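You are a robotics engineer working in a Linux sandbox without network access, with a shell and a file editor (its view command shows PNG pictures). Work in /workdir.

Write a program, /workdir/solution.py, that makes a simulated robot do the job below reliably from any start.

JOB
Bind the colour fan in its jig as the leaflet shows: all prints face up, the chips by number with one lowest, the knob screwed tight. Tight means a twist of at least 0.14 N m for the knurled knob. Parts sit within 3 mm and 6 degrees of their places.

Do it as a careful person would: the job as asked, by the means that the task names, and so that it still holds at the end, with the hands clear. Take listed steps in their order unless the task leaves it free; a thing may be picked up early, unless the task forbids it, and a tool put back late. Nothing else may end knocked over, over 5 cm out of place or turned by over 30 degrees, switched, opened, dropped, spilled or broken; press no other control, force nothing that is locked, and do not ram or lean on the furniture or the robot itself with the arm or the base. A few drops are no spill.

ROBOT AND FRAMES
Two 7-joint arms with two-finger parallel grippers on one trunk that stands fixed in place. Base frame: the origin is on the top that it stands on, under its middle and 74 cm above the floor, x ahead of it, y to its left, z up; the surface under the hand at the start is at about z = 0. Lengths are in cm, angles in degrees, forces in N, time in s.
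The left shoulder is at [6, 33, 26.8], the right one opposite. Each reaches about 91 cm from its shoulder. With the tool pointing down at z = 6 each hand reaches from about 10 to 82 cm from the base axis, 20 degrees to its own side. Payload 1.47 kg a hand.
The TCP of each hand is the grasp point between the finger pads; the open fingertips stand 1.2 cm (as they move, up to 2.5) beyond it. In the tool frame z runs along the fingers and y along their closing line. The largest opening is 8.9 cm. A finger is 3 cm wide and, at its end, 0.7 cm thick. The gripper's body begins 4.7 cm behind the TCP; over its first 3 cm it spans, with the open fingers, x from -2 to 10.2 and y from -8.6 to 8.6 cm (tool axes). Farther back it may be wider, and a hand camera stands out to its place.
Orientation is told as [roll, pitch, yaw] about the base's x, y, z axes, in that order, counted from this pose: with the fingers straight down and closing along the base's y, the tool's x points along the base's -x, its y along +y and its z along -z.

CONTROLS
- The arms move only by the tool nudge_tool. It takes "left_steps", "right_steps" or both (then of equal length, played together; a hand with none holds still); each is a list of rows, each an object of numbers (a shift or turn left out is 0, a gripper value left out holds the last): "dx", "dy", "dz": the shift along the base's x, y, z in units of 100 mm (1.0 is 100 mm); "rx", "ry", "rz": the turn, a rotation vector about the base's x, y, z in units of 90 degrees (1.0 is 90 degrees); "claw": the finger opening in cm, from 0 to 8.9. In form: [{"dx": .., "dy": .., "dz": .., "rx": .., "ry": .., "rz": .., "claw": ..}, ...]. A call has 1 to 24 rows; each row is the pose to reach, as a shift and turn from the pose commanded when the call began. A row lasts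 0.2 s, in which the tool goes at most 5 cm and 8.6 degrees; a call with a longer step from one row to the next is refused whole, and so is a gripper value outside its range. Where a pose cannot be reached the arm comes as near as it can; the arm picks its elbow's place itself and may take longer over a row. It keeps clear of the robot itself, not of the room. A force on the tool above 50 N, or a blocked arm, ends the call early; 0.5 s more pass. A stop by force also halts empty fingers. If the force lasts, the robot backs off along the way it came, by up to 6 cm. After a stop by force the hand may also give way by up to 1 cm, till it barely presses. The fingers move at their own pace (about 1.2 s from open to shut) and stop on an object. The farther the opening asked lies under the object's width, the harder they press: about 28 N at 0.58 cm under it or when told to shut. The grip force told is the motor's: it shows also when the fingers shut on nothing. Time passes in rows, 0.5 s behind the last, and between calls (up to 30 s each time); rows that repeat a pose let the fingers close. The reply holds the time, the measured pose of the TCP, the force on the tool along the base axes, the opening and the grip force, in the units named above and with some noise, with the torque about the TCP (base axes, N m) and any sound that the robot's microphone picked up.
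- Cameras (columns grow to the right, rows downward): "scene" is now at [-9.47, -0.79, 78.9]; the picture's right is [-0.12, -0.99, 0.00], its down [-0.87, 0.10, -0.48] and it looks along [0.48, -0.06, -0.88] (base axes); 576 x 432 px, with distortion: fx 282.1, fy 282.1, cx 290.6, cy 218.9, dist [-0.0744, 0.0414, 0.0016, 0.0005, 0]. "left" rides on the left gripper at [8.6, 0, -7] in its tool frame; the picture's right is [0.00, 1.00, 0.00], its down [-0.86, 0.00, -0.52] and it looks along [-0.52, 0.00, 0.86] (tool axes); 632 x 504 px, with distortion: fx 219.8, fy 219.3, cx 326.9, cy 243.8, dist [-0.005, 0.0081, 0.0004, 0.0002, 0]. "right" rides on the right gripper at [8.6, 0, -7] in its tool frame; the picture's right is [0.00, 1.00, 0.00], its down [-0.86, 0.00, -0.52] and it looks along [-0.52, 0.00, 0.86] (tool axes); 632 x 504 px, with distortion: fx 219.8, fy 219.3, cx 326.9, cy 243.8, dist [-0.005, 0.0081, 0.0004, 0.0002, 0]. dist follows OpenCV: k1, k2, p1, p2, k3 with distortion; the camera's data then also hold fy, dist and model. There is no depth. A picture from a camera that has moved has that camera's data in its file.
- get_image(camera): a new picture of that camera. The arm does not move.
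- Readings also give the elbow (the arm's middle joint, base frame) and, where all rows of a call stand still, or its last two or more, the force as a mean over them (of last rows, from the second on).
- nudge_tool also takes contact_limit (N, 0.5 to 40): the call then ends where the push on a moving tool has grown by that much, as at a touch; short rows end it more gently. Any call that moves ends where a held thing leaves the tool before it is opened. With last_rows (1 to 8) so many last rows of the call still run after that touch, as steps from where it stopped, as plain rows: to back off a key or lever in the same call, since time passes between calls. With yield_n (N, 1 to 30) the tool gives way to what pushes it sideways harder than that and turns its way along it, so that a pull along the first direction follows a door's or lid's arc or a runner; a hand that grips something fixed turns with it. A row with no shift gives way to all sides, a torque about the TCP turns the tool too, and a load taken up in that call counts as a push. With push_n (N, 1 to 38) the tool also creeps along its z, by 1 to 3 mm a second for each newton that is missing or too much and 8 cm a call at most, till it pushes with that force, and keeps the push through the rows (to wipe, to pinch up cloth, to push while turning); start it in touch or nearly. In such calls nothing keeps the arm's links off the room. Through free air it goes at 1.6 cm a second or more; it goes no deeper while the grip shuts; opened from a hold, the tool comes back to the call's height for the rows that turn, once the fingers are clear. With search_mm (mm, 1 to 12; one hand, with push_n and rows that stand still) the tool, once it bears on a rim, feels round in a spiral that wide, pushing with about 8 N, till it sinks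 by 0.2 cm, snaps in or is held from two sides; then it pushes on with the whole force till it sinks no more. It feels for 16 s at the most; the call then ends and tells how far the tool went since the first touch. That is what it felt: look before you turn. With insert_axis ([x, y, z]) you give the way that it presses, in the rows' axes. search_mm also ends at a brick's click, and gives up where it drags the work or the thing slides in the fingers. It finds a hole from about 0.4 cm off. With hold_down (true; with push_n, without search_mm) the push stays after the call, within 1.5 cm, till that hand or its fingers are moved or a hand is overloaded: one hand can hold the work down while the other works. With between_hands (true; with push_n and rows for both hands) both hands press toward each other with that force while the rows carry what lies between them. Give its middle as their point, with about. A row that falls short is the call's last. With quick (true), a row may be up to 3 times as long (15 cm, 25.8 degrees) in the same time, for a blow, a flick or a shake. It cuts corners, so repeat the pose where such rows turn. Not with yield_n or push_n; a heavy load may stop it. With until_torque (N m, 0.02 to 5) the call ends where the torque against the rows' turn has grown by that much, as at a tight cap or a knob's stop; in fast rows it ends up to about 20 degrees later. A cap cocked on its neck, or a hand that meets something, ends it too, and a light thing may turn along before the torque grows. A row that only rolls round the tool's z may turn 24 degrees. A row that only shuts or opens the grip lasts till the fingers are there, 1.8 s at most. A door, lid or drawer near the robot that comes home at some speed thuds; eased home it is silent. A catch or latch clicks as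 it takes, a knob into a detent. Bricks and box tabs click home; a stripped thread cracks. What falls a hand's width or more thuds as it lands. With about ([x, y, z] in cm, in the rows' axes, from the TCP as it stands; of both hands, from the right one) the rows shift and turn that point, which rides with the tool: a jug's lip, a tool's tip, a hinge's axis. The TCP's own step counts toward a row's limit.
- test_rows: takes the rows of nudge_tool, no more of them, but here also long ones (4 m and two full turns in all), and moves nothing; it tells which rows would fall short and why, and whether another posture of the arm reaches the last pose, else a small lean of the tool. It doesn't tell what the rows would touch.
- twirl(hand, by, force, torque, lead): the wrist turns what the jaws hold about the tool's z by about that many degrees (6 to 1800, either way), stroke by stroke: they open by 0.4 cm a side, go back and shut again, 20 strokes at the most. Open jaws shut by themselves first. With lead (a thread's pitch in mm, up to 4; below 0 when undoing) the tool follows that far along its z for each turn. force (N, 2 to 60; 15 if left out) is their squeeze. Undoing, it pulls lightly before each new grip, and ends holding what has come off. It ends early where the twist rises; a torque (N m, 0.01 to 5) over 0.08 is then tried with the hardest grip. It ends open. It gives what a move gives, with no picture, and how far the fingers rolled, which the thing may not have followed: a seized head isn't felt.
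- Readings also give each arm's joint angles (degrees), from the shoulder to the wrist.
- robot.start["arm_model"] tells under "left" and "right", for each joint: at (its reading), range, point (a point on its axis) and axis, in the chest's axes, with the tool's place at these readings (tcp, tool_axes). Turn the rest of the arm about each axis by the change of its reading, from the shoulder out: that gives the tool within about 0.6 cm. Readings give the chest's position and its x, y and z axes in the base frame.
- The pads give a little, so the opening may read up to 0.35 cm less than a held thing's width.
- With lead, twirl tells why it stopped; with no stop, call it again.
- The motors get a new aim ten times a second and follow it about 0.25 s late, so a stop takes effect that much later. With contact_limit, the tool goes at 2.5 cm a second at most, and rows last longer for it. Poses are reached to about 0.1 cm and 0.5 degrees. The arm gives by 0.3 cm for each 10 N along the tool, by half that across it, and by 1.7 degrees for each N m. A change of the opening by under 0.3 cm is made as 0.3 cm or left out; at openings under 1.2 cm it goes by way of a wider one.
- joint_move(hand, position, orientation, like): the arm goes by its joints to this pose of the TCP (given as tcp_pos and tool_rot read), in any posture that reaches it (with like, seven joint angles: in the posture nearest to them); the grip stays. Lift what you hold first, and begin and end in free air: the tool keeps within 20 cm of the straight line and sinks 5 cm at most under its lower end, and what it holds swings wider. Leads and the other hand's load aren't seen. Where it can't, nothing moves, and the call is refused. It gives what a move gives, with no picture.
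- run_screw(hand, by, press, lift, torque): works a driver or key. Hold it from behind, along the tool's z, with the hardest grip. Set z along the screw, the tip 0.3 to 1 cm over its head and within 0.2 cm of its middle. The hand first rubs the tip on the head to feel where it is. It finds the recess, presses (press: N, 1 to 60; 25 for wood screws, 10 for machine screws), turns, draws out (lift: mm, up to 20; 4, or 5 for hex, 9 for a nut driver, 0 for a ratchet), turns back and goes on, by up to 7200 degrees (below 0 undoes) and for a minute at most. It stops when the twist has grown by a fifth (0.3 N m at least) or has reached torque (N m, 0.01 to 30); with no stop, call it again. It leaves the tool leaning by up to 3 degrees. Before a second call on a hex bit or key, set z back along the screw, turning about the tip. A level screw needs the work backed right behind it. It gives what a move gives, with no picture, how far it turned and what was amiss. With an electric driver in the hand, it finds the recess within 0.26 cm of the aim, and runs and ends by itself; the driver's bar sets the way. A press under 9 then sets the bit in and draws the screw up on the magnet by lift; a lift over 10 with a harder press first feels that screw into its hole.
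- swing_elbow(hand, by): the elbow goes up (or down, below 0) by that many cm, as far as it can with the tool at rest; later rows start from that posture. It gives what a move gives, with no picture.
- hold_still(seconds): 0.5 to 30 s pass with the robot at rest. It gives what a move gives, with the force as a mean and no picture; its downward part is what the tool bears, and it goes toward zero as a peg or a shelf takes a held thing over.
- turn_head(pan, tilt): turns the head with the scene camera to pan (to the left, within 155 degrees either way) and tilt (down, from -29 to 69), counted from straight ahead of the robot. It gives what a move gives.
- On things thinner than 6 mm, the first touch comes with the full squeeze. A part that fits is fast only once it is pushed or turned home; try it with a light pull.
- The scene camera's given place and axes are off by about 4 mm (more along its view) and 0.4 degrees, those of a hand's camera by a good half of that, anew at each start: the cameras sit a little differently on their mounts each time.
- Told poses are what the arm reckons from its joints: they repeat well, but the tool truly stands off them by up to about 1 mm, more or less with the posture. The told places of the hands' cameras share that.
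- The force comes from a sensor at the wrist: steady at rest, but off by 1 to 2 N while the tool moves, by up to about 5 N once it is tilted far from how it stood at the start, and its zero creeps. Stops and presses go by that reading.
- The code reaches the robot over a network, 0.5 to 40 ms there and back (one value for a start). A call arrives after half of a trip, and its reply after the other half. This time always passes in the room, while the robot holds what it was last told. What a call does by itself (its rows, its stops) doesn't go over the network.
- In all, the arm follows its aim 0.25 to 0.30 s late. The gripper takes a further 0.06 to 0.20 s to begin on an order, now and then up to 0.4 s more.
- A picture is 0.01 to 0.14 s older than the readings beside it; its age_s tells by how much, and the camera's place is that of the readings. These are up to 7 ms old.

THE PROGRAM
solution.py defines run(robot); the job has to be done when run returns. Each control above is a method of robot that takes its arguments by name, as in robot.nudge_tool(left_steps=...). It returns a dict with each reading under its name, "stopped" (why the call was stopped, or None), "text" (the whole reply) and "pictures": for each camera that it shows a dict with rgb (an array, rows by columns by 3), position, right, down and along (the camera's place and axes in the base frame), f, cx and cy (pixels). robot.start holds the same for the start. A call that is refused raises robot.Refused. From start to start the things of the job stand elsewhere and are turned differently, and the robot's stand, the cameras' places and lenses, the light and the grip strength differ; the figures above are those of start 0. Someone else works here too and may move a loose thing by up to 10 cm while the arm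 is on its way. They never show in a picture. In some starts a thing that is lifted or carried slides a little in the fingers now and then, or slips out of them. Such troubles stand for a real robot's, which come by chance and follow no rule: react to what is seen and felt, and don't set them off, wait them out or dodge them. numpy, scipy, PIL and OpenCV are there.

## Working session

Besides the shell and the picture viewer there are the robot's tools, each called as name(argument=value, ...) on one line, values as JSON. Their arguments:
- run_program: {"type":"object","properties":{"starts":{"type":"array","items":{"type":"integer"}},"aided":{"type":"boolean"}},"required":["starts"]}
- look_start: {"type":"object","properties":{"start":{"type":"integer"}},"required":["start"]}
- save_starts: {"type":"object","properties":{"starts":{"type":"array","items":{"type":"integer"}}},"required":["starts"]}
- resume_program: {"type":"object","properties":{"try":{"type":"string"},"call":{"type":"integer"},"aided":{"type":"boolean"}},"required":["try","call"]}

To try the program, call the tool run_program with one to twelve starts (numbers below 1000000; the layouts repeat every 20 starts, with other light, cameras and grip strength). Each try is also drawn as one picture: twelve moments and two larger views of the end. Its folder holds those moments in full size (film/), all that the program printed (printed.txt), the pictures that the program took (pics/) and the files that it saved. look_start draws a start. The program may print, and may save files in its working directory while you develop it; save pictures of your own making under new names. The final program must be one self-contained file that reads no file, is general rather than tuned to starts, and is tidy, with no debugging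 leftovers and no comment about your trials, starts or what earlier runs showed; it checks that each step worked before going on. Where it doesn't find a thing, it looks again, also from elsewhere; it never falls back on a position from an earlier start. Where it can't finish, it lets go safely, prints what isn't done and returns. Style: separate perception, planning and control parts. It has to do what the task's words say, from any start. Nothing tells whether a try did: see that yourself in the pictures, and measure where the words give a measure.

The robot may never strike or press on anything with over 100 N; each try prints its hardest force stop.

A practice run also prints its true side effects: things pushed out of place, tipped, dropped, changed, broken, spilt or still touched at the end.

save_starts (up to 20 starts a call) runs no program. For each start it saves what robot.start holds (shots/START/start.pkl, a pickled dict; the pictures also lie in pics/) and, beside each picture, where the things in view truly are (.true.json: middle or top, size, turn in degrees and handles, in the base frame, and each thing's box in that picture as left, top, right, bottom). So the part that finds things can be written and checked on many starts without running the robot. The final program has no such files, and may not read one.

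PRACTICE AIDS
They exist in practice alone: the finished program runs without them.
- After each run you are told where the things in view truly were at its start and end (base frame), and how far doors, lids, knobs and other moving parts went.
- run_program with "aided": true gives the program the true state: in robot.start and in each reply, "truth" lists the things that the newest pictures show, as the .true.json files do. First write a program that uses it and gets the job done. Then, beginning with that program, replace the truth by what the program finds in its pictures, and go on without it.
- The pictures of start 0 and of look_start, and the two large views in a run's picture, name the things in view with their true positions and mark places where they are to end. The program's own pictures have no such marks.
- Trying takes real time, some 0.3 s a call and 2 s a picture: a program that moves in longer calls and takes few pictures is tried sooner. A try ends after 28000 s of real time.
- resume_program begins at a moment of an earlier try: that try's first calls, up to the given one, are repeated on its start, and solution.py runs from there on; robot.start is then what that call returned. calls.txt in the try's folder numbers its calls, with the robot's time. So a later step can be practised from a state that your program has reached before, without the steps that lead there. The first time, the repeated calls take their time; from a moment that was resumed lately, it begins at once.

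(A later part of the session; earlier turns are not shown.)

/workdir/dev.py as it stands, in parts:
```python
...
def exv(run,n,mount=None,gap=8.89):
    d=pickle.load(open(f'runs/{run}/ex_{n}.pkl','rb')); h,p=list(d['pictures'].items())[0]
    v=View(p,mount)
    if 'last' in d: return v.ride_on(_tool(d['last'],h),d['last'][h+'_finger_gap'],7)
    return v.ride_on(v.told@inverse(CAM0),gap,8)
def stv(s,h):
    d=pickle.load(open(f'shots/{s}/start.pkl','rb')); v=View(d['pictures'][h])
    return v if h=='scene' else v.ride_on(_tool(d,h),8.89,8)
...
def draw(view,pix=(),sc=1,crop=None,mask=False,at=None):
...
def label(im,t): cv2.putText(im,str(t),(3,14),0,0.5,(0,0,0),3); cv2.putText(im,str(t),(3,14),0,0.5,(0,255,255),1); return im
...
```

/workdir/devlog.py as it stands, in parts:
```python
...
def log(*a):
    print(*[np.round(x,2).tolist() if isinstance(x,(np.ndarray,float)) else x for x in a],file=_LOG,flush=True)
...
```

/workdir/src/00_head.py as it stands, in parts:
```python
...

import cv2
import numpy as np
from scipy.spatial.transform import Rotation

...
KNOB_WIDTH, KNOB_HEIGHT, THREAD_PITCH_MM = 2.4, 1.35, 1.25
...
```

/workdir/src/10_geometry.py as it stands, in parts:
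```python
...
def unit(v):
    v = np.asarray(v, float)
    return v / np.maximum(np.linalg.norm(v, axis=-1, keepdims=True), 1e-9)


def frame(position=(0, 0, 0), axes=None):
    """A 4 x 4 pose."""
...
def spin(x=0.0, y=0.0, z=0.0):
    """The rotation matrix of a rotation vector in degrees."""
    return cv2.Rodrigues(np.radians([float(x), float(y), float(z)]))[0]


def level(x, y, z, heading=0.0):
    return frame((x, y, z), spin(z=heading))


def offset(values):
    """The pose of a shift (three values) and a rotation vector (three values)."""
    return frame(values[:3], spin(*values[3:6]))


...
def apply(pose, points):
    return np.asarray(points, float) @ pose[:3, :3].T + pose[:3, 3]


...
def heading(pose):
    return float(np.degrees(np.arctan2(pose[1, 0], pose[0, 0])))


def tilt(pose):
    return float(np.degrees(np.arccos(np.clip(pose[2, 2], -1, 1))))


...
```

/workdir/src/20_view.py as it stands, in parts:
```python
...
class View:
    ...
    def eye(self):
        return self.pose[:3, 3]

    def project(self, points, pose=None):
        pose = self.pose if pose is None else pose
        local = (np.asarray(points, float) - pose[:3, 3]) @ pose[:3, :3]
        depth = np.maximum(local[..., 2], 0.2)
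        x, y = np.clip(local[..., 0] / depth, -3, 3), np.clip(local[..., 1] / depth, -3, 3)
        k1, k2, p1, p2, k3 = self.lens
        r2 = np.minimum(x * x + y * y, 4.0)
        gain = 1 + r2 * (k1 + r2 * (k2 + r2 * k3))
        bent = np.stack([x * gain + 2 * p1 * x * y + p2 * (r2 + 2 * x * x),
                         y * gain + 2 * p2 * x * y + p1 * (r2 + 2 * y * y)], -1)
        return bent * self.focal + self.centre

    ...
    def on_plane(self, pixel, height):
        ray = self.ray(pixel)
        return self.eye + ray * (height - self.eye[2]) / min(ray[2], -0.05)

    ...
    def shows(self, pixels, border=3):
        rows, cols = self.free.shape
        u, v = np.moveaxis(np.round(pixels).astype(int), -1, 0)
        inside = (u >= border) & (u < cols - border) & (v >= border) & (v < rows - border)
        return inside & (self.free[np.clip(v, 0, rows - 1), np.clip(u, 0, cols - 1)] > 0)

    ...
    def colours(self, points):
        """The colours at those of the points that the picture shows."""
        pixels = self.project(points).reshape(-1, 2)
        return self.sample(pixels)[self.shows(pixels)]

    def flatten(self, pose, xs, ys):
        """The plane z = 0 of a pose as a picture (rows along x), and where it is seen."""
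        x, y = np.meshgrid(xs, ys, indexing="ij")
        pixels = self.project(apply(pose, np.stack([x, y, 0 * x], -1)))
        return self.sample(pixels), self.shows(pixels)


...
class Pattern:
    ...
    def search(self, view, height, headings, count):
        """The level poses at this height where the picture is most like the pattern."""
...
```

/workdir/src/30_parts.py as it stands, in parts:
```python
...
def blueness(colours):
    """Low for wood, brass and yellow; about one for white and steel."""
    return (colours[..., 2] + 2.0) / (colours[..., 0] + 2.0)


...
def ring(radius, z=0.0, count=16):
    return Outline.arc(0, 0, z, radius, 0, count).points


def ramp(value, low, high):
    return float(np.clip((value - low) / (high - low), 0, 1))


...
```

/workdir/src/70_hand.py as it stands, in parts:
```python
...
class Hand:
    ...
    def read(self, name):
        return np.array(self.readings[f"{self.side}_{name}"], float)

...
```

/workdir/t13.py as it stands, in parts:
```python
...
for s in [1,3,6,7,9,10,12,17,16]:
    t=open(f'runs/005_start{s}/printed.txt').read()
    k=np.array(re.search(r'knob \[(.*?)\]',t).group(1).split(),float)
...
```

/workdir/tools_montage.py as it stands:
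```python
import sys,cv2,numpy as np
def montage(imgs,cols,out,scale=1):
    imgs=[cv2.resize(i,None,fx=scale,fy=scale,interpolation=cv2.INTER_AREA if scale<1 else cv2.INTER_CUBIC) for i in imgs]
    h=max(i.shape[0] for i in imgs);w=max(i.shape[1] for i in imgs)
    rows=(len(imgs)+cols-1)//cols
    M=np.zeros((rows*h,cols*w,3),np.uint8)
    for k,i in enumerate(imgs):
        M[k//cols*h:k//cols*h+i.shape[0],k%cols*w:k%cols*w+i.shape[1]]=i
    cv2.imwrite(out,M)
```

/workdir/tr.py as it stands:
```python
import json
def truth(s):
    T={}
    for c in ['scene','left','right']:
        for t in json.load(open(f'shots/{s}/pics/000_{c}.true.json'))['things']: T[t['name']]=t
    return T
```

View /workdir/v/a.png

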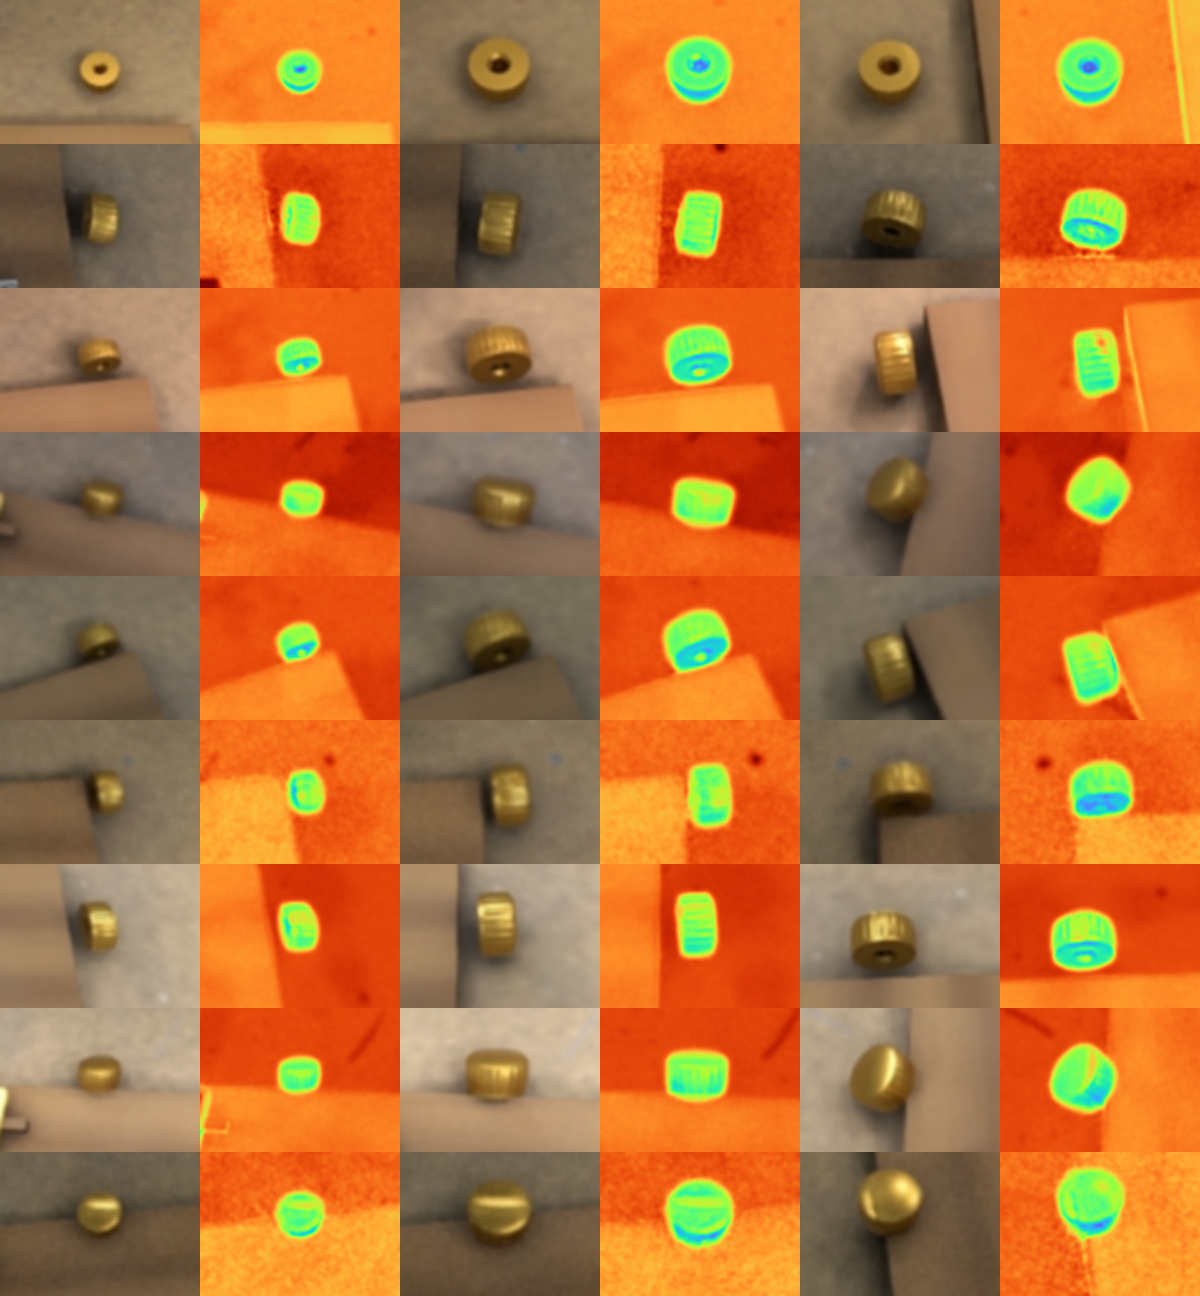

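```bash
cd /workdir && cat > src/35_knob.py <<'E'
class Knob:
    """Pose: in the middle of the knob, z toward its closed top. It is told by its silhouette."""

    name = "knob"
    hull = np.vstack([ring(radius, z - KNOB_HEIGHT / 2, 28) for radius, z in KNOB_PROFILE])
    bearings = ring(1.0, count=32)[:, :2]

    @staticmethod
    def blobs(view):
        """The contours of what looks like brass."""
        red, green, blue = np.moveaxis(cv2.GaussianBlur(view.pixels, (0, 0), 0.9) + 3, -1, 0)
        ratio = blue / green
        brass = (ratio < 0.76 * min(np.median(ratio[view.free > 0]), 0.85)) & (green > 0.45 * red) & (view.free > 0)
        brass = cv2.morphologyEx(brass.astype(np.uint8), cv2.MORPH_OPEN, np.ones((3, 3)))
        contours = cv2.findContours(brass, cv2.RETR_EXTERNAL, cv2.CHAIN_APPROX_NONE)[0]
        return [contour[:, 0].astype(float) for contour in contours if cv2.contourArea(contour) > 25]

    def extents(self, view, pose):
        """How far the silhouette near a pose reaches along each bearing, and which of that is its own edge."""
        centre = view.project(pose[:3, 3])
        size = KNOB_WIDTH * view.focal[0] / np.linalg.norm(pose[:3, 3] - view.eye)
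        near = [blob for blob in self.blobs(view) if np.linalg.norm(blob.mean(0) - centre) < 0.8 * size]
        if not near:
            return None
        blob = max(near, key=len)
        tips = blob[(blob @ self.bearings.T).argmax(0)]
        return np.sum(tips * self.bearings, -1) + 0.3, view.shows(tips + 2.5 * self.bearings)

    def fit(self, views, pose, spread):
        """Refines a pose; the quality is low if the silhouettes are not the knob's."""
        seen = [(view, *extents) for view in views if (extents := self.extents(view, pose))]
        if len(seen) < len(views) or sum(own.sum() for _, _, own in seen) < 8:
            return pose, 0.0

        def misses(values):
            points = apply(pose @ offset(np.r_[values, 0]), self.hull)
            return np.concatenate([((view.project(points) @ self.bearings.T).max(0) - extent)[own]
                                   for view, extent, own in seen])
        values = least_squares(lambda v: np.r_[misses(v), 0.5 * v / spread[:5]], np.zeros(5), x_scale=spread[:5],
                               loss="soft_l1", f_scale=0.7, max_nfev=15).x
        pixel = np.mean([np.linalg.norm(pose[:3, 3] - view.eye) / view.focal[0] for view in views])
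        return pose @ offset(np.r_[values, 0]), ramp(np.abs(misses(values)).mean() * pixel, 0.16, 0.0)

    def hollowness(self, views, pose):
        """How clearly a dark hole shows in the lower face (above 0) or fails to (below 0)."""
        face = pose @ frame((0, 0, -KNOB_HEIGHT / 2))
        votes = []
        for view in views:
            facing = -face[:3, 2] @ unit(view.eye - face[:3, 3])
            hole = view.colours(apply(face, np.vstack([ring(0.1, count=6), ring(0.25, count=10)])))
            rim = view.colours(apply(face, ring(0.75, count=20)))
            if facing > 0.3 and len(hole) > 10 and len(rim) > 10:
                darkness = np.percentile(hole[:, 1], 12) / np.percentile(rim[:, 1], 20)
                votes.append(facing * np.clip((0.85 - darkness) / 0.15, -1, 1))
        return float(np.sum(votes))

    def orient(self, views, pose):
        """The pose when nothing is known of the axis."""
        axes = [spin(z=bearing) @ spin(y=slope) for slope, step in ((5, 360), (45, 90), (85, 60))
                for bearing in range(0, 180 if slope > 80 else 360, step)]
        spread = np.array([0.7, 0.7, 0.7, 40, 40])
        pose, _ = max((self.fit(views, frame(pose[:3, 3], axis), spread) for axis in axes), key=lambda fit: fit[1])
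        ends = [self.fit(views, pose @ frame(axes=spin(x=turn)), spread) for turn in (0, 180)]
        return max(ends, key=lambda fit: self.hollowness(views, fit[0]) + 5 * fit[1])

    def find(self, view, rest):
        found = []
        for blob in self.blobs(view):
            centre = view.on_plane(blob.mean(0), rest + KNOB_HEIGHT / 2)
            radius = np.linalg.norm(view.project(apply(frame(centre), self.hull)) - blob.mean(0), axis=-1).max()
            if 0.3 < cv2.contourArea(blob.astype(np.float32)) / (np.pi * radius ** 2) < 1.3:
                found.append(self.orient([view], frame(centre)))
        return found


E
sed -i 's/^KNOB_WIDTH, KNOB_HEIGHT.*/&\nKNOB_PROFILE = ((1.2, 0.0), (1.2, 1.1), (1.05, 1.26), (0.4, 1.35))/; s/^from scipy.spatial/from scipy.optimize import least_squares\n&/' src/00_head.py
cat > t14.py <<'E'
from dev import *
import re
ims=[];K=Knob()
for s in [1,3,6,7,9,10,12,17,16]:
    V=[exv(f'005_start{s}',f'k{i}') for i in range(6)]
    t0=time.time(); f=K.find(V[0],0.7); t1=time.time()
    p,q=max(f,key=lambda a:a[1])
    W=[V[1],V[3],V[4],V[5]]
    p2,q2=K.orient(W,p); t2=time.time()
    o=K.fit(W,p2@frame(axes=spin(x=180)),np.array([.7,.7,.7,40,40]))
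    az=lambda p:np.degrees(np.arctan2(p[1,2],p[0,2]))
    print(s,[(a[:3,3],round(tilt(a)),round(b,2)) for a,b in f],'|',p2[:3,3],'tilt %.0f az %.0f q %.2f hol %.2f | other q %.2f hol %.2f | t %.1f %.1f'%(tilt(p2),az(p2),q2,K.hollowness(W,p2),o[1],K.hollowness(W,o[0]),t1-t0,t2-t1))
    for v in V:
        ims.append(draw(v,[v.project(apply(p2,K.hull[:28])),v.project(apply(p2,K.hull[56:84]))],3,(42,32))[::-1,::-1].copy())
montage(ims,6,'v/a.png',1.0)
E
python3 t14.py
```

```text
1 [(array([ 47.98, -26.68,   1.97]), 148, 0.92), (array([ 42.83, -16.02,   3.78]), 159, 0.0)] | [ 48.52 -26.7    1.01] tilt 162 az -113 q 0.55 hol 3.22 | other q 0.54 hol 0.00 | t 0.7 0.6
3 [(array([ 44.7 , -34.1 ,   0.12]), 58, 0.87)] | [ 44.7  -33.67   0.8 ] tilt 88 az -101 q 0.48 hol 0.43 | other q 0.47 hol -0.37 | t 0.3 0.7
6 [(array([ 46.27, -32.77,   1.32]), 38, 0.89)] | [ 46.19 -32.75   1.3 ] tilt 89 az 9 q 0.75 hol 0.22 | other q 0.80 hol 0.00 | t 0.1 0.4
7 [(array([ 43.85, -26.02,  -0.55]), 38, 0.86)] | [ 43.85 -26.02  -0.55] tilt 5 az 0 q 0.00 hol 0.00 | other q 0.00 hol -2.72 | t 0.3 0.4
9 [(array([ 48.64, -37.76,   0.74]), 37, 0.84)] | [ 48.54 -37.72   0.63] tilt 17 az -124 q 0.00 hol 0.00 | other q 0.00 hol -3.38 | t 0.3 0.8
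10 [(array([ 42.75, -38.25,  -0.93]), 82, 0.88)] | [ 41.93 -37.74   1.08] tilt 92 az -86 q 0.44 hol 0.86 | other q 0.41 hol 0.00 | t 0.4 1.0
12 [(array([ 39.  , -43.59,   0.38]), 54, 0.89)] | [ 38.89 -43.04   1.32] tilt 91 az -86 q 0.75 hol 0.77 | other q 0.71 hol 0.00 | t 0.3 0.8
17 [(array([ 45.21, -27.28,   0.69]), 37, 0.85)] | [ 45.03 -27.39   1.23] tilt 39 az -2 q 0.40 hol 0.00 | other q 0.43 hol -1.63 | t 0.3 0.7
16 [(array([ 42.92, -27.31,   2.63]), 36, 0.88)] | [ 42.98 -27.25   2.43] tilt 15 az 67 q 0.14 hol 0.00 | other q 0.15 hol -3.15 | t 0.3 0.8
```

View /workdir/v/a.png

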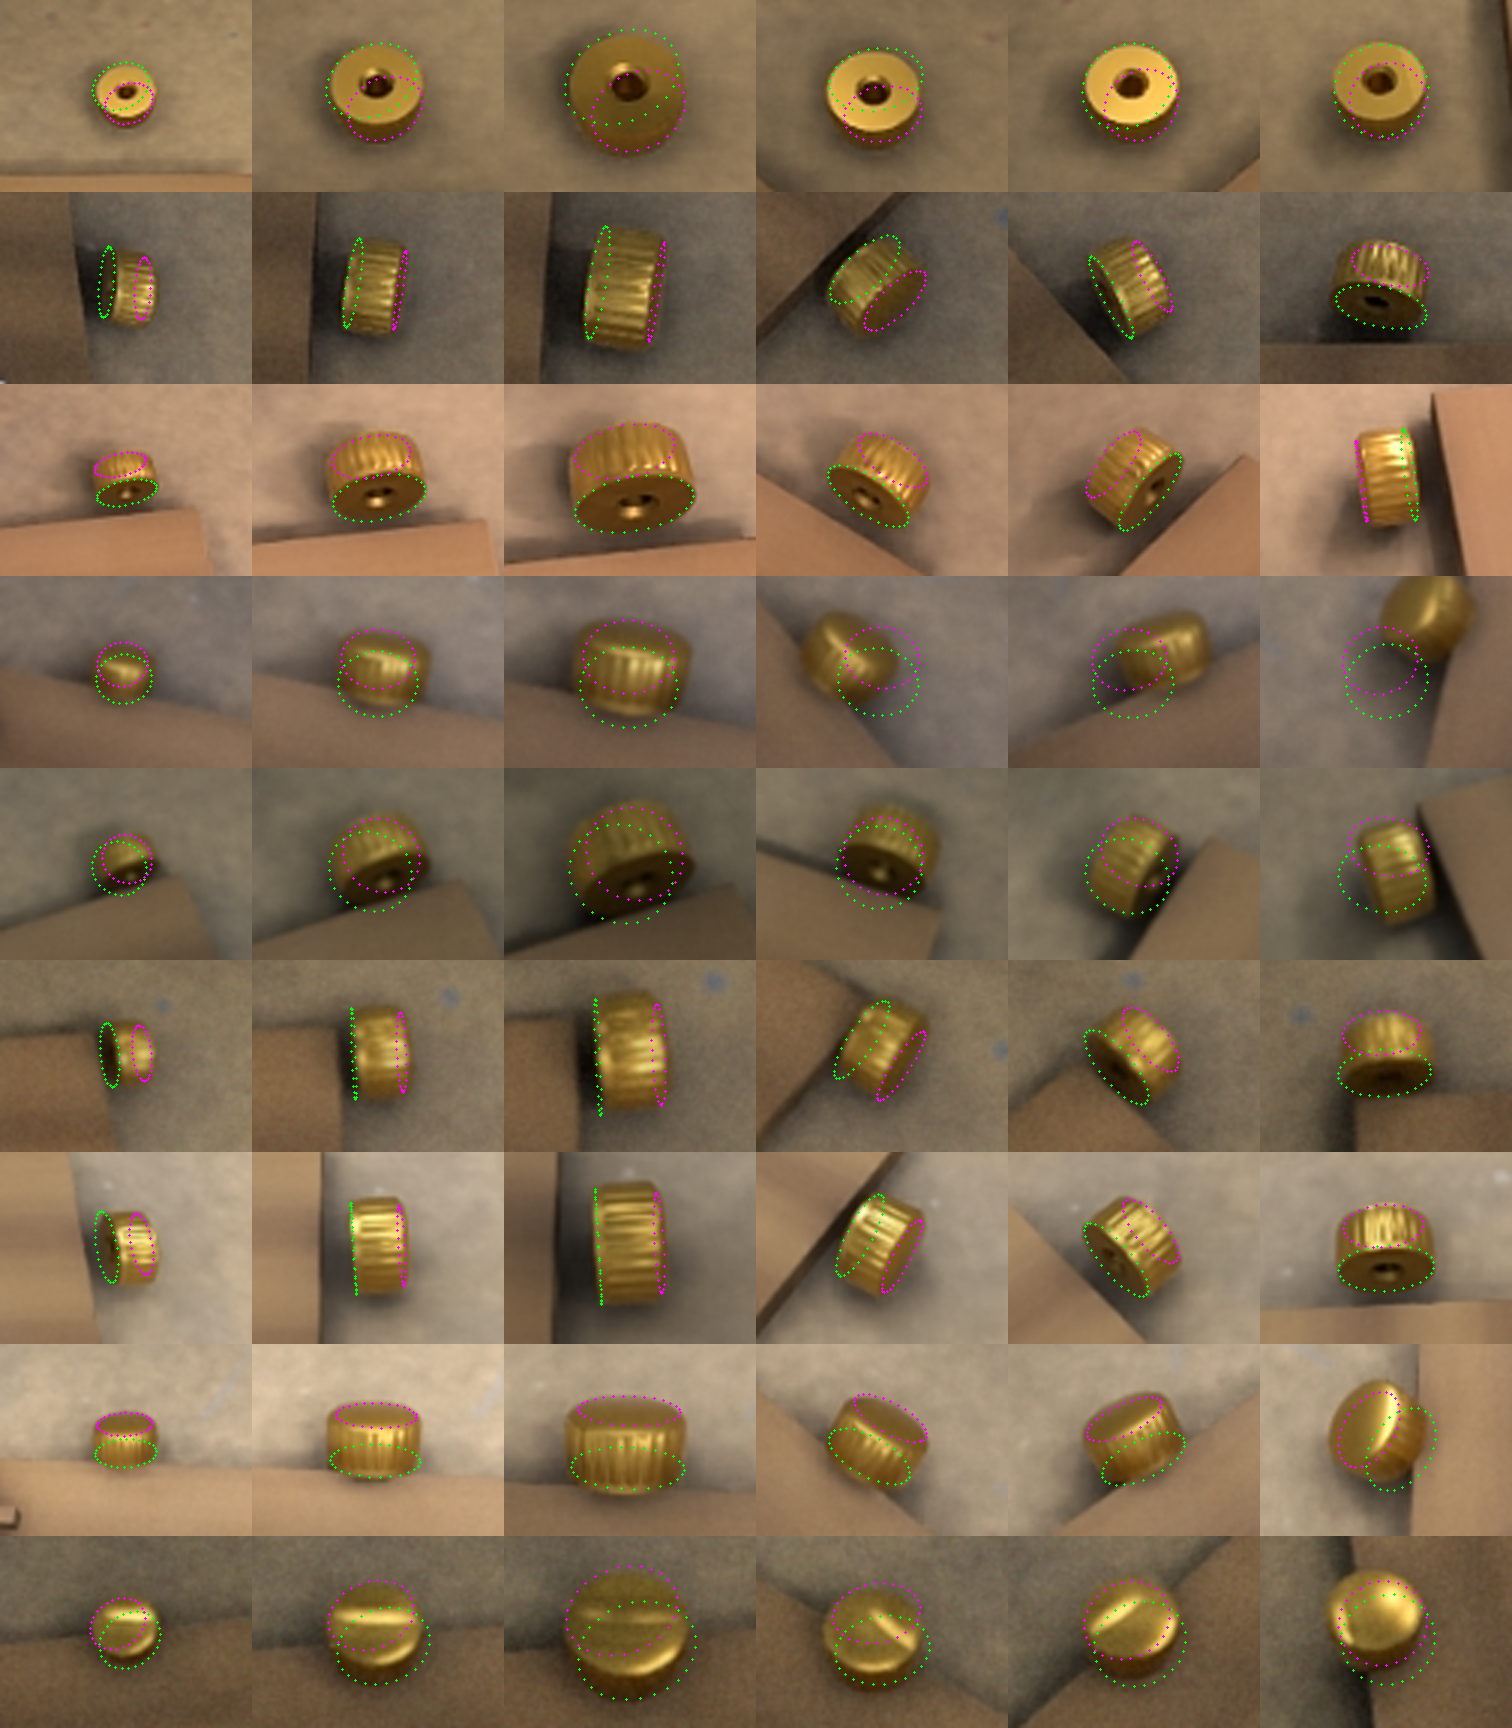

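```bash
cd /workdir && python3 - <<'E'
s=open('src/35_knob.py').read()
a=s.index('    def extents'); b=s.index('    def hollowness')
s=s[:a]+'''    def silhouette(self, view, pose):
        """The bearings in which the blob near a pose shows its own edge, and how far it reaches in them."""
        centre = view.project(pose[:3, 3])
        size = KNOB_WIDTH * view.focal[0] / np.linalg.norm(pose[:3, 3] - view.eye)
        near = [blob for blob in view.brass if np.linalg.norm(blob.mean(0) - centre) < size]
        blob = max(near, key=len, default=np.zeros((1, 2)))
        tips = blob[(blob @ self.bearings.T).argmax(0)]
        own = view.shows(tips + 2.5 * self.bearings) & bool(near)
        return self.bearings[own], np.sum(tips * self.bearings, -1)[own] + 0.3

    def fit(self, views, pose, spread):
        """Refines a pose; the quality is low if the silhouettes are not the knob's."""
        silhouettes = [self.silhouette(view, pose) for view in views]
        if min(len(bearings) for bearings, _ in silhouettes) < 8:
            return pose, 0.0
        # A shift or a swelling of a whole silhouette tells less than its shape does.
        common = [np.c_[bearings, np.ones(len(bearings))] for bearings, _ in silhouettes]
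        weights = [np.eye(len(modes)) - 0.8 * modes @ np.linalg.pinv(modes) for modes in common]

        def misses(values):
            points = apply(pose @ offset(np.r_[values, 0]), self.hull)
            return np.concatenate([weight @ ((view.project(points) @ bearings.T).max(0) - reach)
                                   for view, (bearings, reach), weight in zip(views, silhouettes, weights)])
        spread = np.array(spread[:5], float)
        values = least_squares(lambda v: np.r_[misses(v), 0.4 * v / spread], np.zeros(5), x_scale=spread,
                               loss="soft_l1", f_scale=0.7, max_nfev=15).x
        pixel = np.mean([np.linalg.norm(pose[:3, 3] - view.eye) / view.focal[0] for view in views])
        return pose @ offset(np.r_[values, 0]), ramp(np.abs(misses(values)).mean() * pixel, 0.12, 0.0)

'''+s[b:]
a=s.index('    @staticmethod\n    def blobs'); b=s.index('    def silhouette')
s=s[:a]+s[b:]
s=s.replace('self.blobs(view)','view.brass').replace('np.array([0.7, 0.7, 0.7, 40, 40])','(0.5, 0.5, 0.5, 40, 40)')
open('src/35_knob.py','w').write(s)
s=open('src/20_view.py').read()
s=s.replace('''    def project(self, points, pose=None):''','''    @cached_property
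    def brass(self):
        """The contours of what has the colour of brass."""
        red, green, blue = np.moveaxis(cv2.GaussianBlur(self.pixels, (0, 0), 0.9) + 3, -1, 0)
        ratio, free = blue / green, self.free > 0
        mask = (ratio < 0.76 * min(np.median(ratio[free]), 0.85)) & (green > 0.45 * red) & free
        mask = cv2.morphologyEx(mask.astype(np.uint8), cv2.MORPH_OPEN, np.ones((3, 3)))
        contours = cv2.findContours(mask, cv2.RETR_EXTERNAL, cv2.CHAIN_APPROX_NONE)[0]
        return [contour[:, 0].astype(float) for contour in contours if cv2.contourArea(contour) > 25]

    def project(self, points, pose=None):''')
open('src/20_view.py','w').write(s)
s=open('src/00_head.py').read()
s=s.replace('import cv2\n','from functools import cached_property\n\nimport cv2\n')
open('src/00_head.py','w').write(s)
E
python3 t14.py
```

```text
1 [(array([ 48.15, -26.68,   1.65]), 148, 0.88), (array([ 43.54, -14.96,   1.68]), 160, 0.0)] | [ 48.53 -26.69   0.96] tilt 178 az -147 q 0.80 hol 3.39 | other q 0.80 hol 0.00 | t 0.4 0.4
3 [(array([ 44.61, -33.94,   0.63]), 58, 0.81)] | [ 44.75 -33.74   0.67] tilt 90 az -101 q 0.66 hol 0.46 | other q 0.67 hol -0.36 | t 0.2 0.4
6 [(array([ 46.27, -32.77,   1.32]), 38, 0.85)] | [ 46.23 -32.76   1.24] tilt 92 az 8 q 0.79 hol 1.28 | other q 0.81 hol 0.00 | t 0.2 0.4
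7 [(array([ 43.36, -26.1 ,   0.56]), 38, 0.81)] | [ 42.56 -26.16   1.96] tilt 39 az -14 q 0.72 hol 0.00 | other q 0.73 hol -1.70 | t 0.2 0.4
9 [(array([ 48.42, -37.75,   1.15]), 37, 0.8)] | [ 48.48 -37.71   0.48] tilt 85 az -161 q 0.61 hol 0.00 | other q 0.60 hol -1.33 | t 0.2 0.4
10 [(array([ 42.25, -37.88,   0.35]), 82, 0.83)] | [ 41.98 -37.79   0.96] tilt 93 az -84 q 0.67 hol 0.92 | other q 0.66 hol 0.00 | t 0.2 0.4
12 [(array([ 38.9 , -43.45,   0.82]), 54, 0.85)] | [ 38.92 -43.08   1.24] tilt 91 az -85 q 0.77 hol 0.67 | other q 0.76 hol 0.00 | t 0.2 0.4
17 [(array([ 45.01, -27.36,   1.12]), 37, 0.8)] | [ 45.04 -27.41   1.22] tilt 39 az 0 q 0.77 hol 0.00 | other q 0.77 hol -1.67 | t 0.2 0.4
16 [(array([ 43.23, -27.2 ,   1.89]), 35, 0.84)] | [ 42.97 -27.29   2.39] tilt 3 az 55 q 0.70 hol 0.00 | other q 0.70 hol -3.34 | t 0.2 0.4
```

View /workdir/v/a.png

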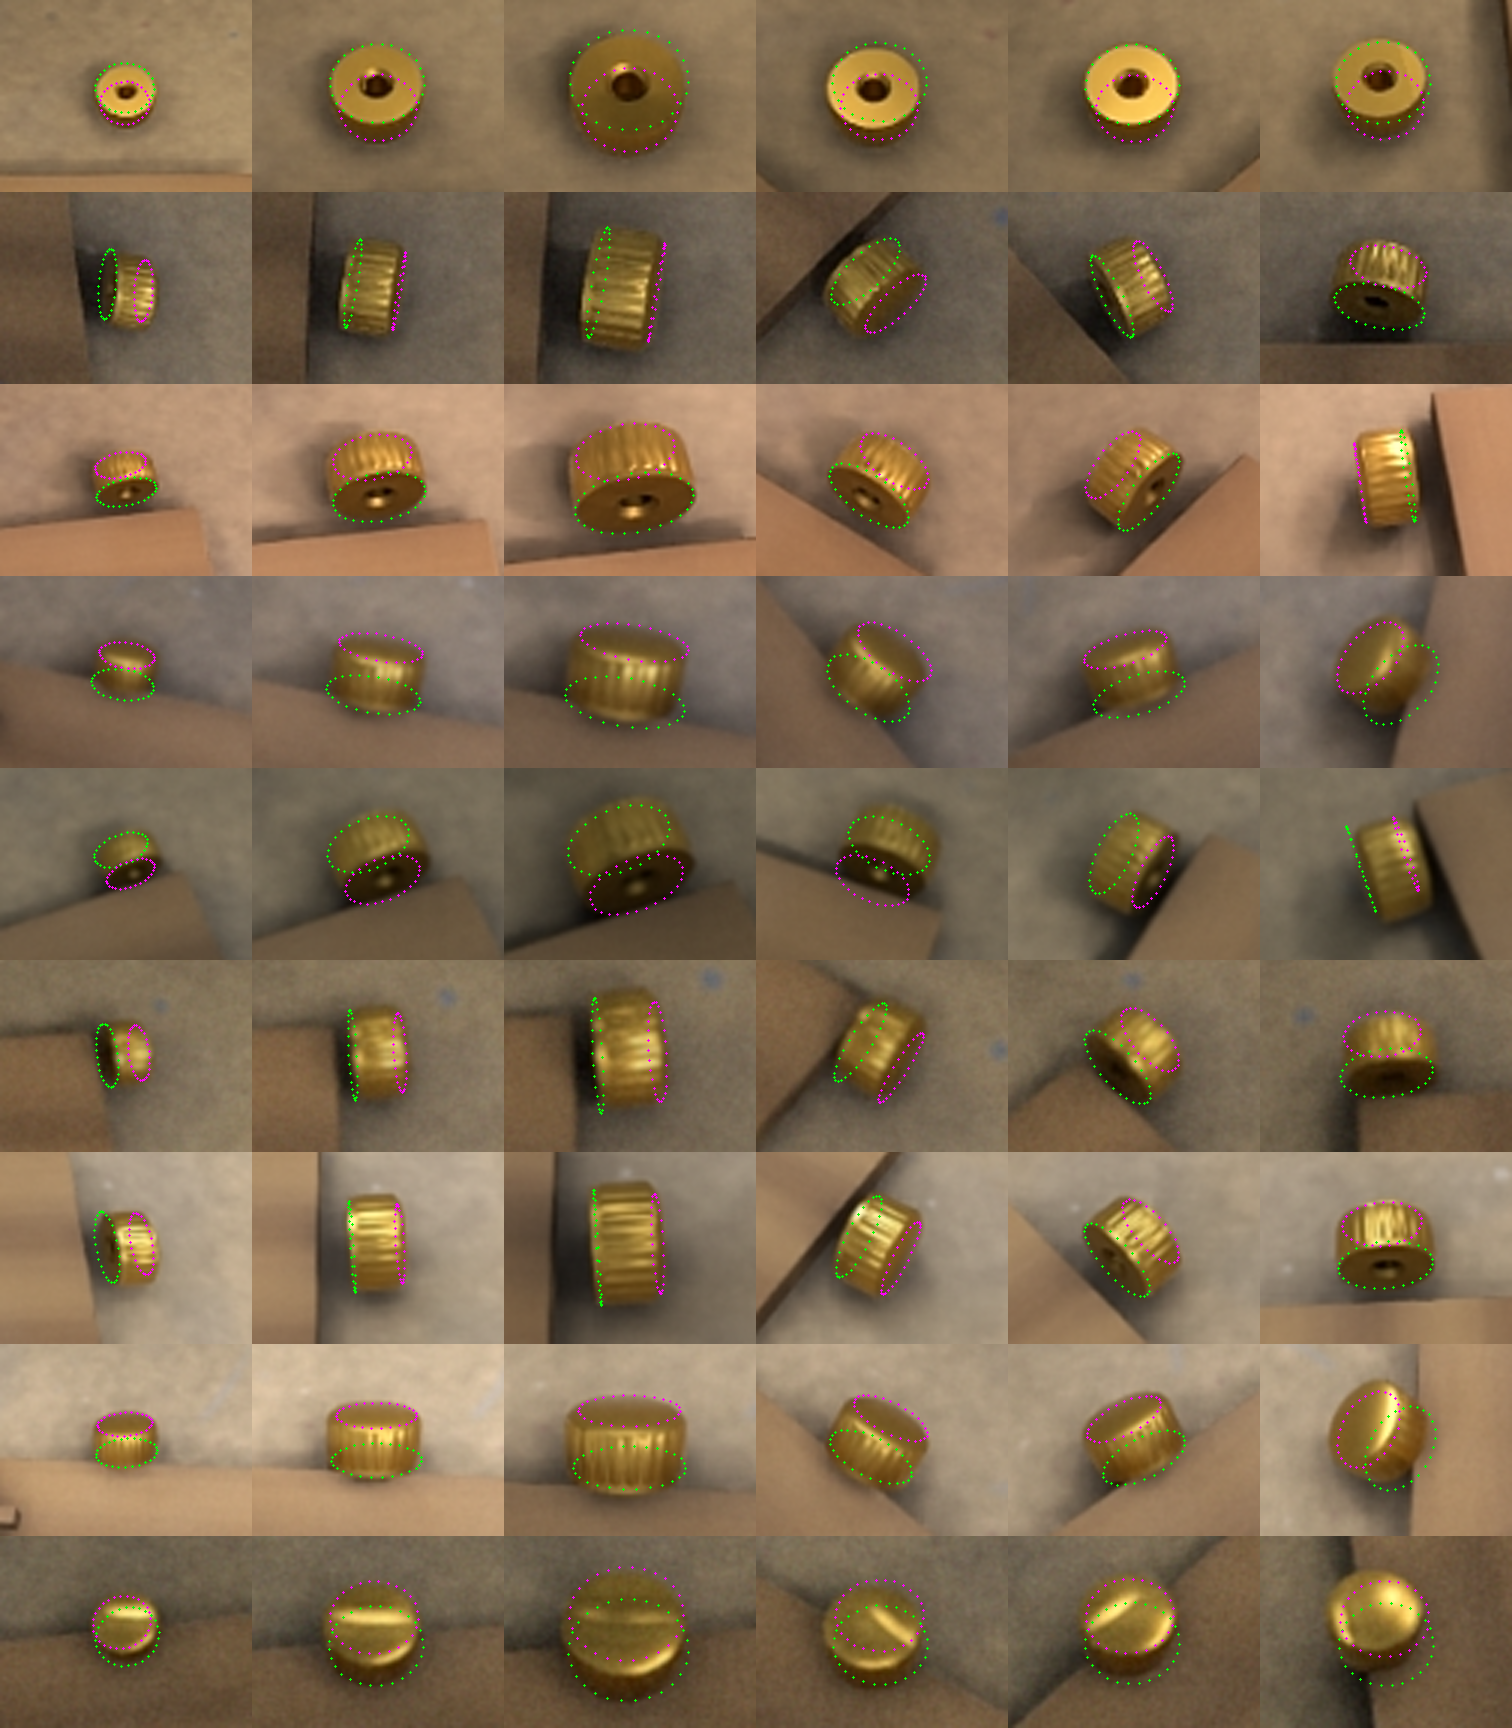

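```bash
cd /workdir && cat > t15.py <<'E'
from dev import *
K=Knob(); D=[]
for s in [1,3,6,7,9,10,12,17,16]:
    V=[exv(f'005_start{s}',f'k{i}') for i in range(6)]
    p,q=max(K.find(V[0],0.7),key=lambda a:a[1]); W=[V[1],V[3],V[4],V[5]]
    p,q=K.orient(W,p)
    if s==9: p=p@frame(axes=spin(x=180))
    D.append((s,V[1:],p))
def cost(x,flip=0):
    K.hull=np.vstack([ring(r,z-KNOB_HEIGHT/2,28) for r,z in ((1.2-x[0],0),(1.2,x[1]),(1.2,x[2]),(x[3],x[4]),(0.5,x[5]))])
    return np.array([K.fit(V,p@frame(axes=spin(x=180*flip)),(.5,.5,.5,40,40))[1] for s,V,p in D])
for x in ([0,0.01,1.1,1.05,1.26,1.35],[0.07,0.07,1.1,1.05,1.26,1.35],[0.07,0.07,1.15,1.1,1.25,1.35],[0.07,0.07,1.2,1.1,1.3,1.35],[0.1,0.1,1.1,1.1,1.2,1.35],[0.07,0.07,1.15,1.1,1.25,1.4],[0.07,0.07,1.1,1.1,1.2,1.3]):
    a,b=cost(x),cost(x,1); print(x,a.mean().round(3),(a-b).round(3)*100)
cost([0.07,0.07,1.15,1.1,1.25,1.35])
ims=[]
for s,V,p in D:
    row=[]
    for v in V:
        pv=K.fit([v],p,(.3,.3,.3,1,1))[0]
        for flip in (0,1):
            face=pv@frame(axes=spin(x=180*flip))@frame((0,0,-KNOB_HEIGHT/2)); facing=-face[:3,2]@unit(v.eye-face[:3,3])
            if facing>0.3:
                hole=np.log(v.colours(apply(face,np.vstack([ring(0.1,count=6),ring(0.25,count=12),ring(0.38,count=14)])))[:,1]+3); rim=np.log(v.colours(apply(face,ring(0.75,count=24)))[:,1]+3)
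                row.append('%s f%.2f d%.2f r%.2f/%.2f'%('HT'[flip],facing,np.percentile(hole,10)-np.percentile(rim,20),hole.std(),np.ptp(np.percentile(rim,[15,85]))/2))
    print(s,' | '.join(row))
E
python3 t15.py
```

```text
[0, 0.01, 1.1, 1.05, 1.26, 1.35] 0.734 [-0.  -1.7 -0.2 -1.4  0.5 -0.3  1.8 -1.1 -0. ]
[0.07, 0.07, 1.1, 1.05, 1.26, 1.35] 0.747 [-0.  -1.  -0.1 -1.   0.1 -0.6  1.2 -1.   0. ]
[0.07, 0.07, 1.15, 1.1, 1.25, 1.35] 0.747 [-0.   0.1  0.  -0.3  0.2  0.4  0.1 -0.3  0. ]
[0.07, 0.07, 1.2, 1.1, 1.3, 1.35] 0.744 [-0.  -0.3  0.1 -0.3  0.2 -0.   0.3 -0.1 -0. ]
[0.1, 0.1, 1.1, 1.1, 1.2, 1.35] 0.746 [-0.  -0.3 -0.5  0.  -0.2 -0.4  1.   0.   0. ]
[0.07, 0.07, 1.15, 1.1, 1.25, 1.4] 0.748 [-0.  -0.7 -0.4 -0.3 -0.  -0.2  1.2 -0.3  0. ]
[0.07, 0.07, 1.1, 1.1, 1.2, 1.3] 0.743 [-0.  -0.1 -0.  -0.3  0.1  0.3  0.7 -0.4  0. ]
1 H f0.84 d-1.60 r0.69/0.06 | H f0.84 d-1.08 r0.66/0.17 | H f0.84 d-1.80 r0.70/0.10 | H f0.84 d-1.80 r0.62/0.08 | H f0.86 d-1.62 r0.47/0.04
3 T f0.43 d-0.00 r0.03/0.08 | H f0.53 d-1.79 r0.78/0.10
6 H f0.52 d-0.54 r0.62/0.05 | H f0.50 d-0.48 r0.62/0.04 | H f0.44 d-0.38 r0.39/0.06 | H f0.35 d-0.57 r0.46/0.07
7 T f0.32 d-0.02 r0.03/0.12 | T f0.31 d-0.04 r0.02/0.08 | T f0.45 d0.01 r0.03/0.17 | T f0.33 d-0.02 r0.03/0.12 | T f0.55 d0.03 r0.05/0.20
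9 H f0.53 d-0.27 r0.43/0.19 | H f0.53 d-0.23 r0.42/0.16 | H f0.55 d-0.01 r0.40/0.19 | H f0.35 d0.20 r0.23/0.53
10 T f0.31 d0.06 r0.03/0.12 | H f0.41 d-0.65 r0.26/0.42 | H f0.52 d-0.67 r0.19/0.13
12 H f0.34 d-0.29 r0.19/0.10 | H f0.51 d-0.79 r0.53/0.05
17 T f0.32 d-0.05 r0.02/0.06 | T f0.32 d-0.03 r0.02/0.07 | T f0.40 d-0.03 r0.01/0.05 | T f0.38 d-0.01 r0.02/0.11 | T f0.64 d0.00 r0.07/0.26
16 T f0.82 d0.15 r0.28/0.18 | T f0.82 d-0.06 r0.13/0.06 | T f0.82 d0.14 r0.20/0.07 | T f0.83 d0.23 r0.24/0.19 | T f0.85 d0.10 r0.21/0.32
```

```bash
cd /workdir && python3 - <<'E'
s=open('src/35_knob.py').read()
a=s.index('    def hollowness'); b=s.index('    def find')
s=s[:a]+'''    def hollowness(self, views, pose):
        """How clearly the hole shows in the lower face (above 0) or fails to (below 0)."""
        votes = 0.0
        for view in views:
            face = self.fit([view], pose, (0.3, 0.3, 0.3, 1, 1))[0] @ frame((0, 0, -KNOB_HEIGHT / 2))
            facing = -face[:3, 2] @ unit(view.eye - face[:3, 3])
            hole, rim = (np.log(view.colours(apply(face, np.vstack([ring(radius) for radius in radii])))[:, 1] + 3)
                         for radii in ((0.12, 0.25, 0.38), (0.75,)))
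            if facing > 0.3 and len(hole) > 30 and len(rim) > 10:
                darkness = np.percentile(rim, 20) - np.percentile(hole, 10) + 0.6 * hole.std()
                votes += facing * np.clip((darkness - 0.21) / 0.1, -1, 1)
        return votes

    def orient(self, views, pose):
        """The pose with the axis that the silhouettes tell, and the top at the end without a hole."""
        axes = [spin(z=bearing) @ spin(y=slope) for slope, step in ((5, 360), (45, 90), (85, 60))
                for bearing in range(0, 180 if slope > 80 else 360, step)]
        fits = [self.fit(views, frame(pose[:3, 3], axis), (0.5, 0.5, 0.5, 40, 40)) for axis in axes]
        best, quality = max(fits, key=lambda fit: fit[1])
        ends = best, best @ frame(axes=spin(x=180))
        return max(ends, key=lambda end: self.hollowness(views, end) + 0.2 * end[:3, 2] @ pose[:3, 2]), quality

'''+s[b:]
s=s.replace('''    hull = np.vstack([ring(radius, z - KNOB_HEIGHT / 2, 28) for radius, z in KNOB_PROFILE])''','''    hull = np.vstack([ring(KNOB_WIDTH / 2 - bevel, end * (KNOB_HEIGHT / 2 - 0.14 + bevel), 28)
                      for end in (-1, 1) for bevel in (0, 0.14)])''')
open('src/35_knob.py','w').write(s)
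E
sed -i '/^KNOB_PROFILE/d' src/00_head.py; python3 t14.py | cut -d'|' -f2-
cat > t16.py <<'E'
from dev import *
J=Jig()
for s in range(40):
    out=[]
    for h in ('scene','left','right'):
        v=stv(s,h); t=time.time(); f=sorted(J.find(v),key=lambda a:-a[1])
        out.append(' '.join('(%.1f %.1f %.0f q%.2f)'%(*a[:2,3],heading(a),q) for a,q in f).ljust(28))
    print(s,*out)
E
python3 t16.py
```

```text
 [ 48.53 -26.68   1.09] tilt 177 az -74 q 0.81 hol 3.45 | other q 0.80 hol 0.00 | t 0.2 0.5
 [ 44.74 -33.62   0.75] tilt 89 az -101 q 0.71 hol 0.50 | other q 0.71 hol -0.41 | t 0.2 0.5
 [ 46.11 -32.77   1.28] tilt 90 az 9 q 0.83 hol 1.19 | other q 0.83 hol 0.00 | t 0.2 0.5
 [ 42.5  -26.15   1.87] tilt 40 az -13 q 0.72 hol 0.00 | other q 0.74 hol -1.29 | t 0.1 0.4
 [ 48.57 -37.66   0.51] tilt 88 az -160 q 0.63 hol 0.00 | other q 0.61 hol 0.17 | t 0.2 0.5
 [ 41.96 -37.68   1.  ] tilt 93 az -84 q 0.71 hol 0.90 | other q 0.71 hol 0.00 | t 0.2 0.5
 [ 38.89 -42.97   1.27] tilt 91 az -85 q 0.80 hol 0.80 | other q 0.80 hol 0.00 | t 0.2 0.5
 [ 44.97 -27.41   1.15] tilt 39 az 0 q 0.77 hol 0.00 | other q 0.77 hol -1.39 | t 0.2 0.4
 [ 42.97 -27.29   2.27] tilt 3 az 60 q 0.69 hol 0.00 | other q 0.70 hol -3.33 | t 0.2 0.5
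0                              (30.6 -5.9 -0 q0.79)         (30.8 -6.2 -0 q0.96)        
1 (25.8 3.7 1 q0.96)                                                                    
2 (25.2 -6.4 -0 q0.97)         (25.6 -6.2 0 q0.88)                                      
3                              (30.8 4.0 -0 q0.71)          (30.6 4.2 0 q0.94)          
4                                                           (31.2 -6.4 -0 q0.80)        
5                              (31.8 -0.5 0 q0.79)          (31.4 -1.2 -0 q0.91)        
6 (26.3 -1.3 -0 q0.89)         (26.3 -0.8 -0 q0.68)         (25.9 -1.0 -0 q0.96)        
7 (30.1 3.5 0 q0.97)           (31.0 4.0 -0 q0.87)          (31.6 4.0 -1 q0.93)         
8 (26.6 -1.0 0 q0.98)                                                                   
9                                                                                       
10 (25.4 -1.3 0 q0.95)                                                                   
11                                                           (30.6 4.2 -0 q0.91)         
12                                                                                       
13                                                                                       
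14                                                           (26.1 4.0 0 q0.96)          
15 (26.6 -1.4 -0 q0.91)         (26.2 -0.5 -0 q0.81)                                     
16 (25.9 -1.1 -0 q0.96)                                                                  
17                              (30.6 -0.8 -0 q0.74)         (30.8 -0.7 -0 q0.96)        
18 (25.8 9.6 -0 q0.87)                                                                   
19 (25.6 -1.5 0 q0.86)                                       (25.6 -0.9 0 q0.99)         
20                              (30.9 -6.1 0 q0.96)          (31.1 -5.7 -0 q0.92)        
21 (26.6 5.0 -0 q0.94)                                                                   
22 (26.2 -5.0 0 q0.98)                                       (26.1 -5.7 -0 q0.99)        
23                              (31.1 4.2 0 q0.92)           (31.0 3.9 -0 q0.99)         
24 (31.0 -4.9 -0 q0.88)         (30.6 -5.7 0 q0.94)          (31.1 -6.0 0 q0.97)         
25 (31.2 -1.5 1 q0.95)          (31.1 -0.7 0 q0.83)          (31.6 -1.5 -0 q0.87)        
26 (25.5 -0.8 0 q1.00)          (26.1 -0.9 0 q0.80)          (26.0 -0.5 -1 q0.73)        
27 (30.9 4.6 0 q0.94)           (30.8 3.7 -0 q0.72)          (31.8 3.4 -0 q0.85)         
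28 (25.0 -0.4 1 q0.92)                                                                   
29 (30.3 -5.1 -0 q0.95)                                      (31.4 -6.2 -1 q0.89)        
30 (26.6 -0.8 -0 q0.97)         (26.1 -1.2 -0 q0.80)         (26.1 -1.2 0 q0.84)         
31 (31.2 4.2 -0 q0.88)          (31.8 4.3 -0 q0.88)          (30.8 3.7 -0 q0.91)         
32                              (25.7 -6.4 0 q0.92)          (26.4 -6.3 -0 q0.84)        
33 (30.9 9.2 -0 q0.96)          (30.9 9.0 -0 q0.91)          (31.5 9.0 -0 q0.88)         
34                              (25.8 3.9 -0 q0.97)          (26.0 3.9 0 q0.98)          
35                                                           (26.0 -1.3 -0 q0.88)        
36                              (26.2 -1.1 0 q0.84)                                      
37                              (30.7 -0.5 -0 q0.69)                                     
38 (27.1 9.2 0 q0.97)                                                                    
39                                                                                       
```

```bash
cd /workdir && cat > t17.py <<'E'
from dev import *
J=Jig(); ims=[]
for s,xy in ((9,(31,-5.7)),(12,(26,-6.3)),(13,(31,9)),(39,(25.6,-1)),(1,(26,4.5)),(8,(26,-1))):
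    for h in ('scene','left','right'):
        v=stv(s,h); span=np.arange(18,-18,-0.15)
        flat,seen=v.flatten(level(*xy,1.0),span,span); flat[~seen]*=0.5
        im=flat[...,::-1].astype(np.uint8).copy()
        for g in J.pattern.search(v,PLATE_TOP,range(0,180,4),4):
            c=apply(g,[(-7.5,-5.5,0),(7.5,-5.5,0),(7.5,5.5,0),(-7.5,5.5,0)])[:,:2]
            cv2.polylines(im,[((18-(c-xy))/0.15)[:,::-1].astype(np.int32)],True,(0,255,0),1)
        ims.append(label(im,f'{s} {h}'))
        ims.append(cv2.applyColorMap(np.clip(blueness(flat)*180,0,255).astype(np.uint8),cv2.COLORMAP_TURBO))
montage(ims,6,'v/a.png',1.0)
E
python3 t17.py
```

```text
(no output)
```

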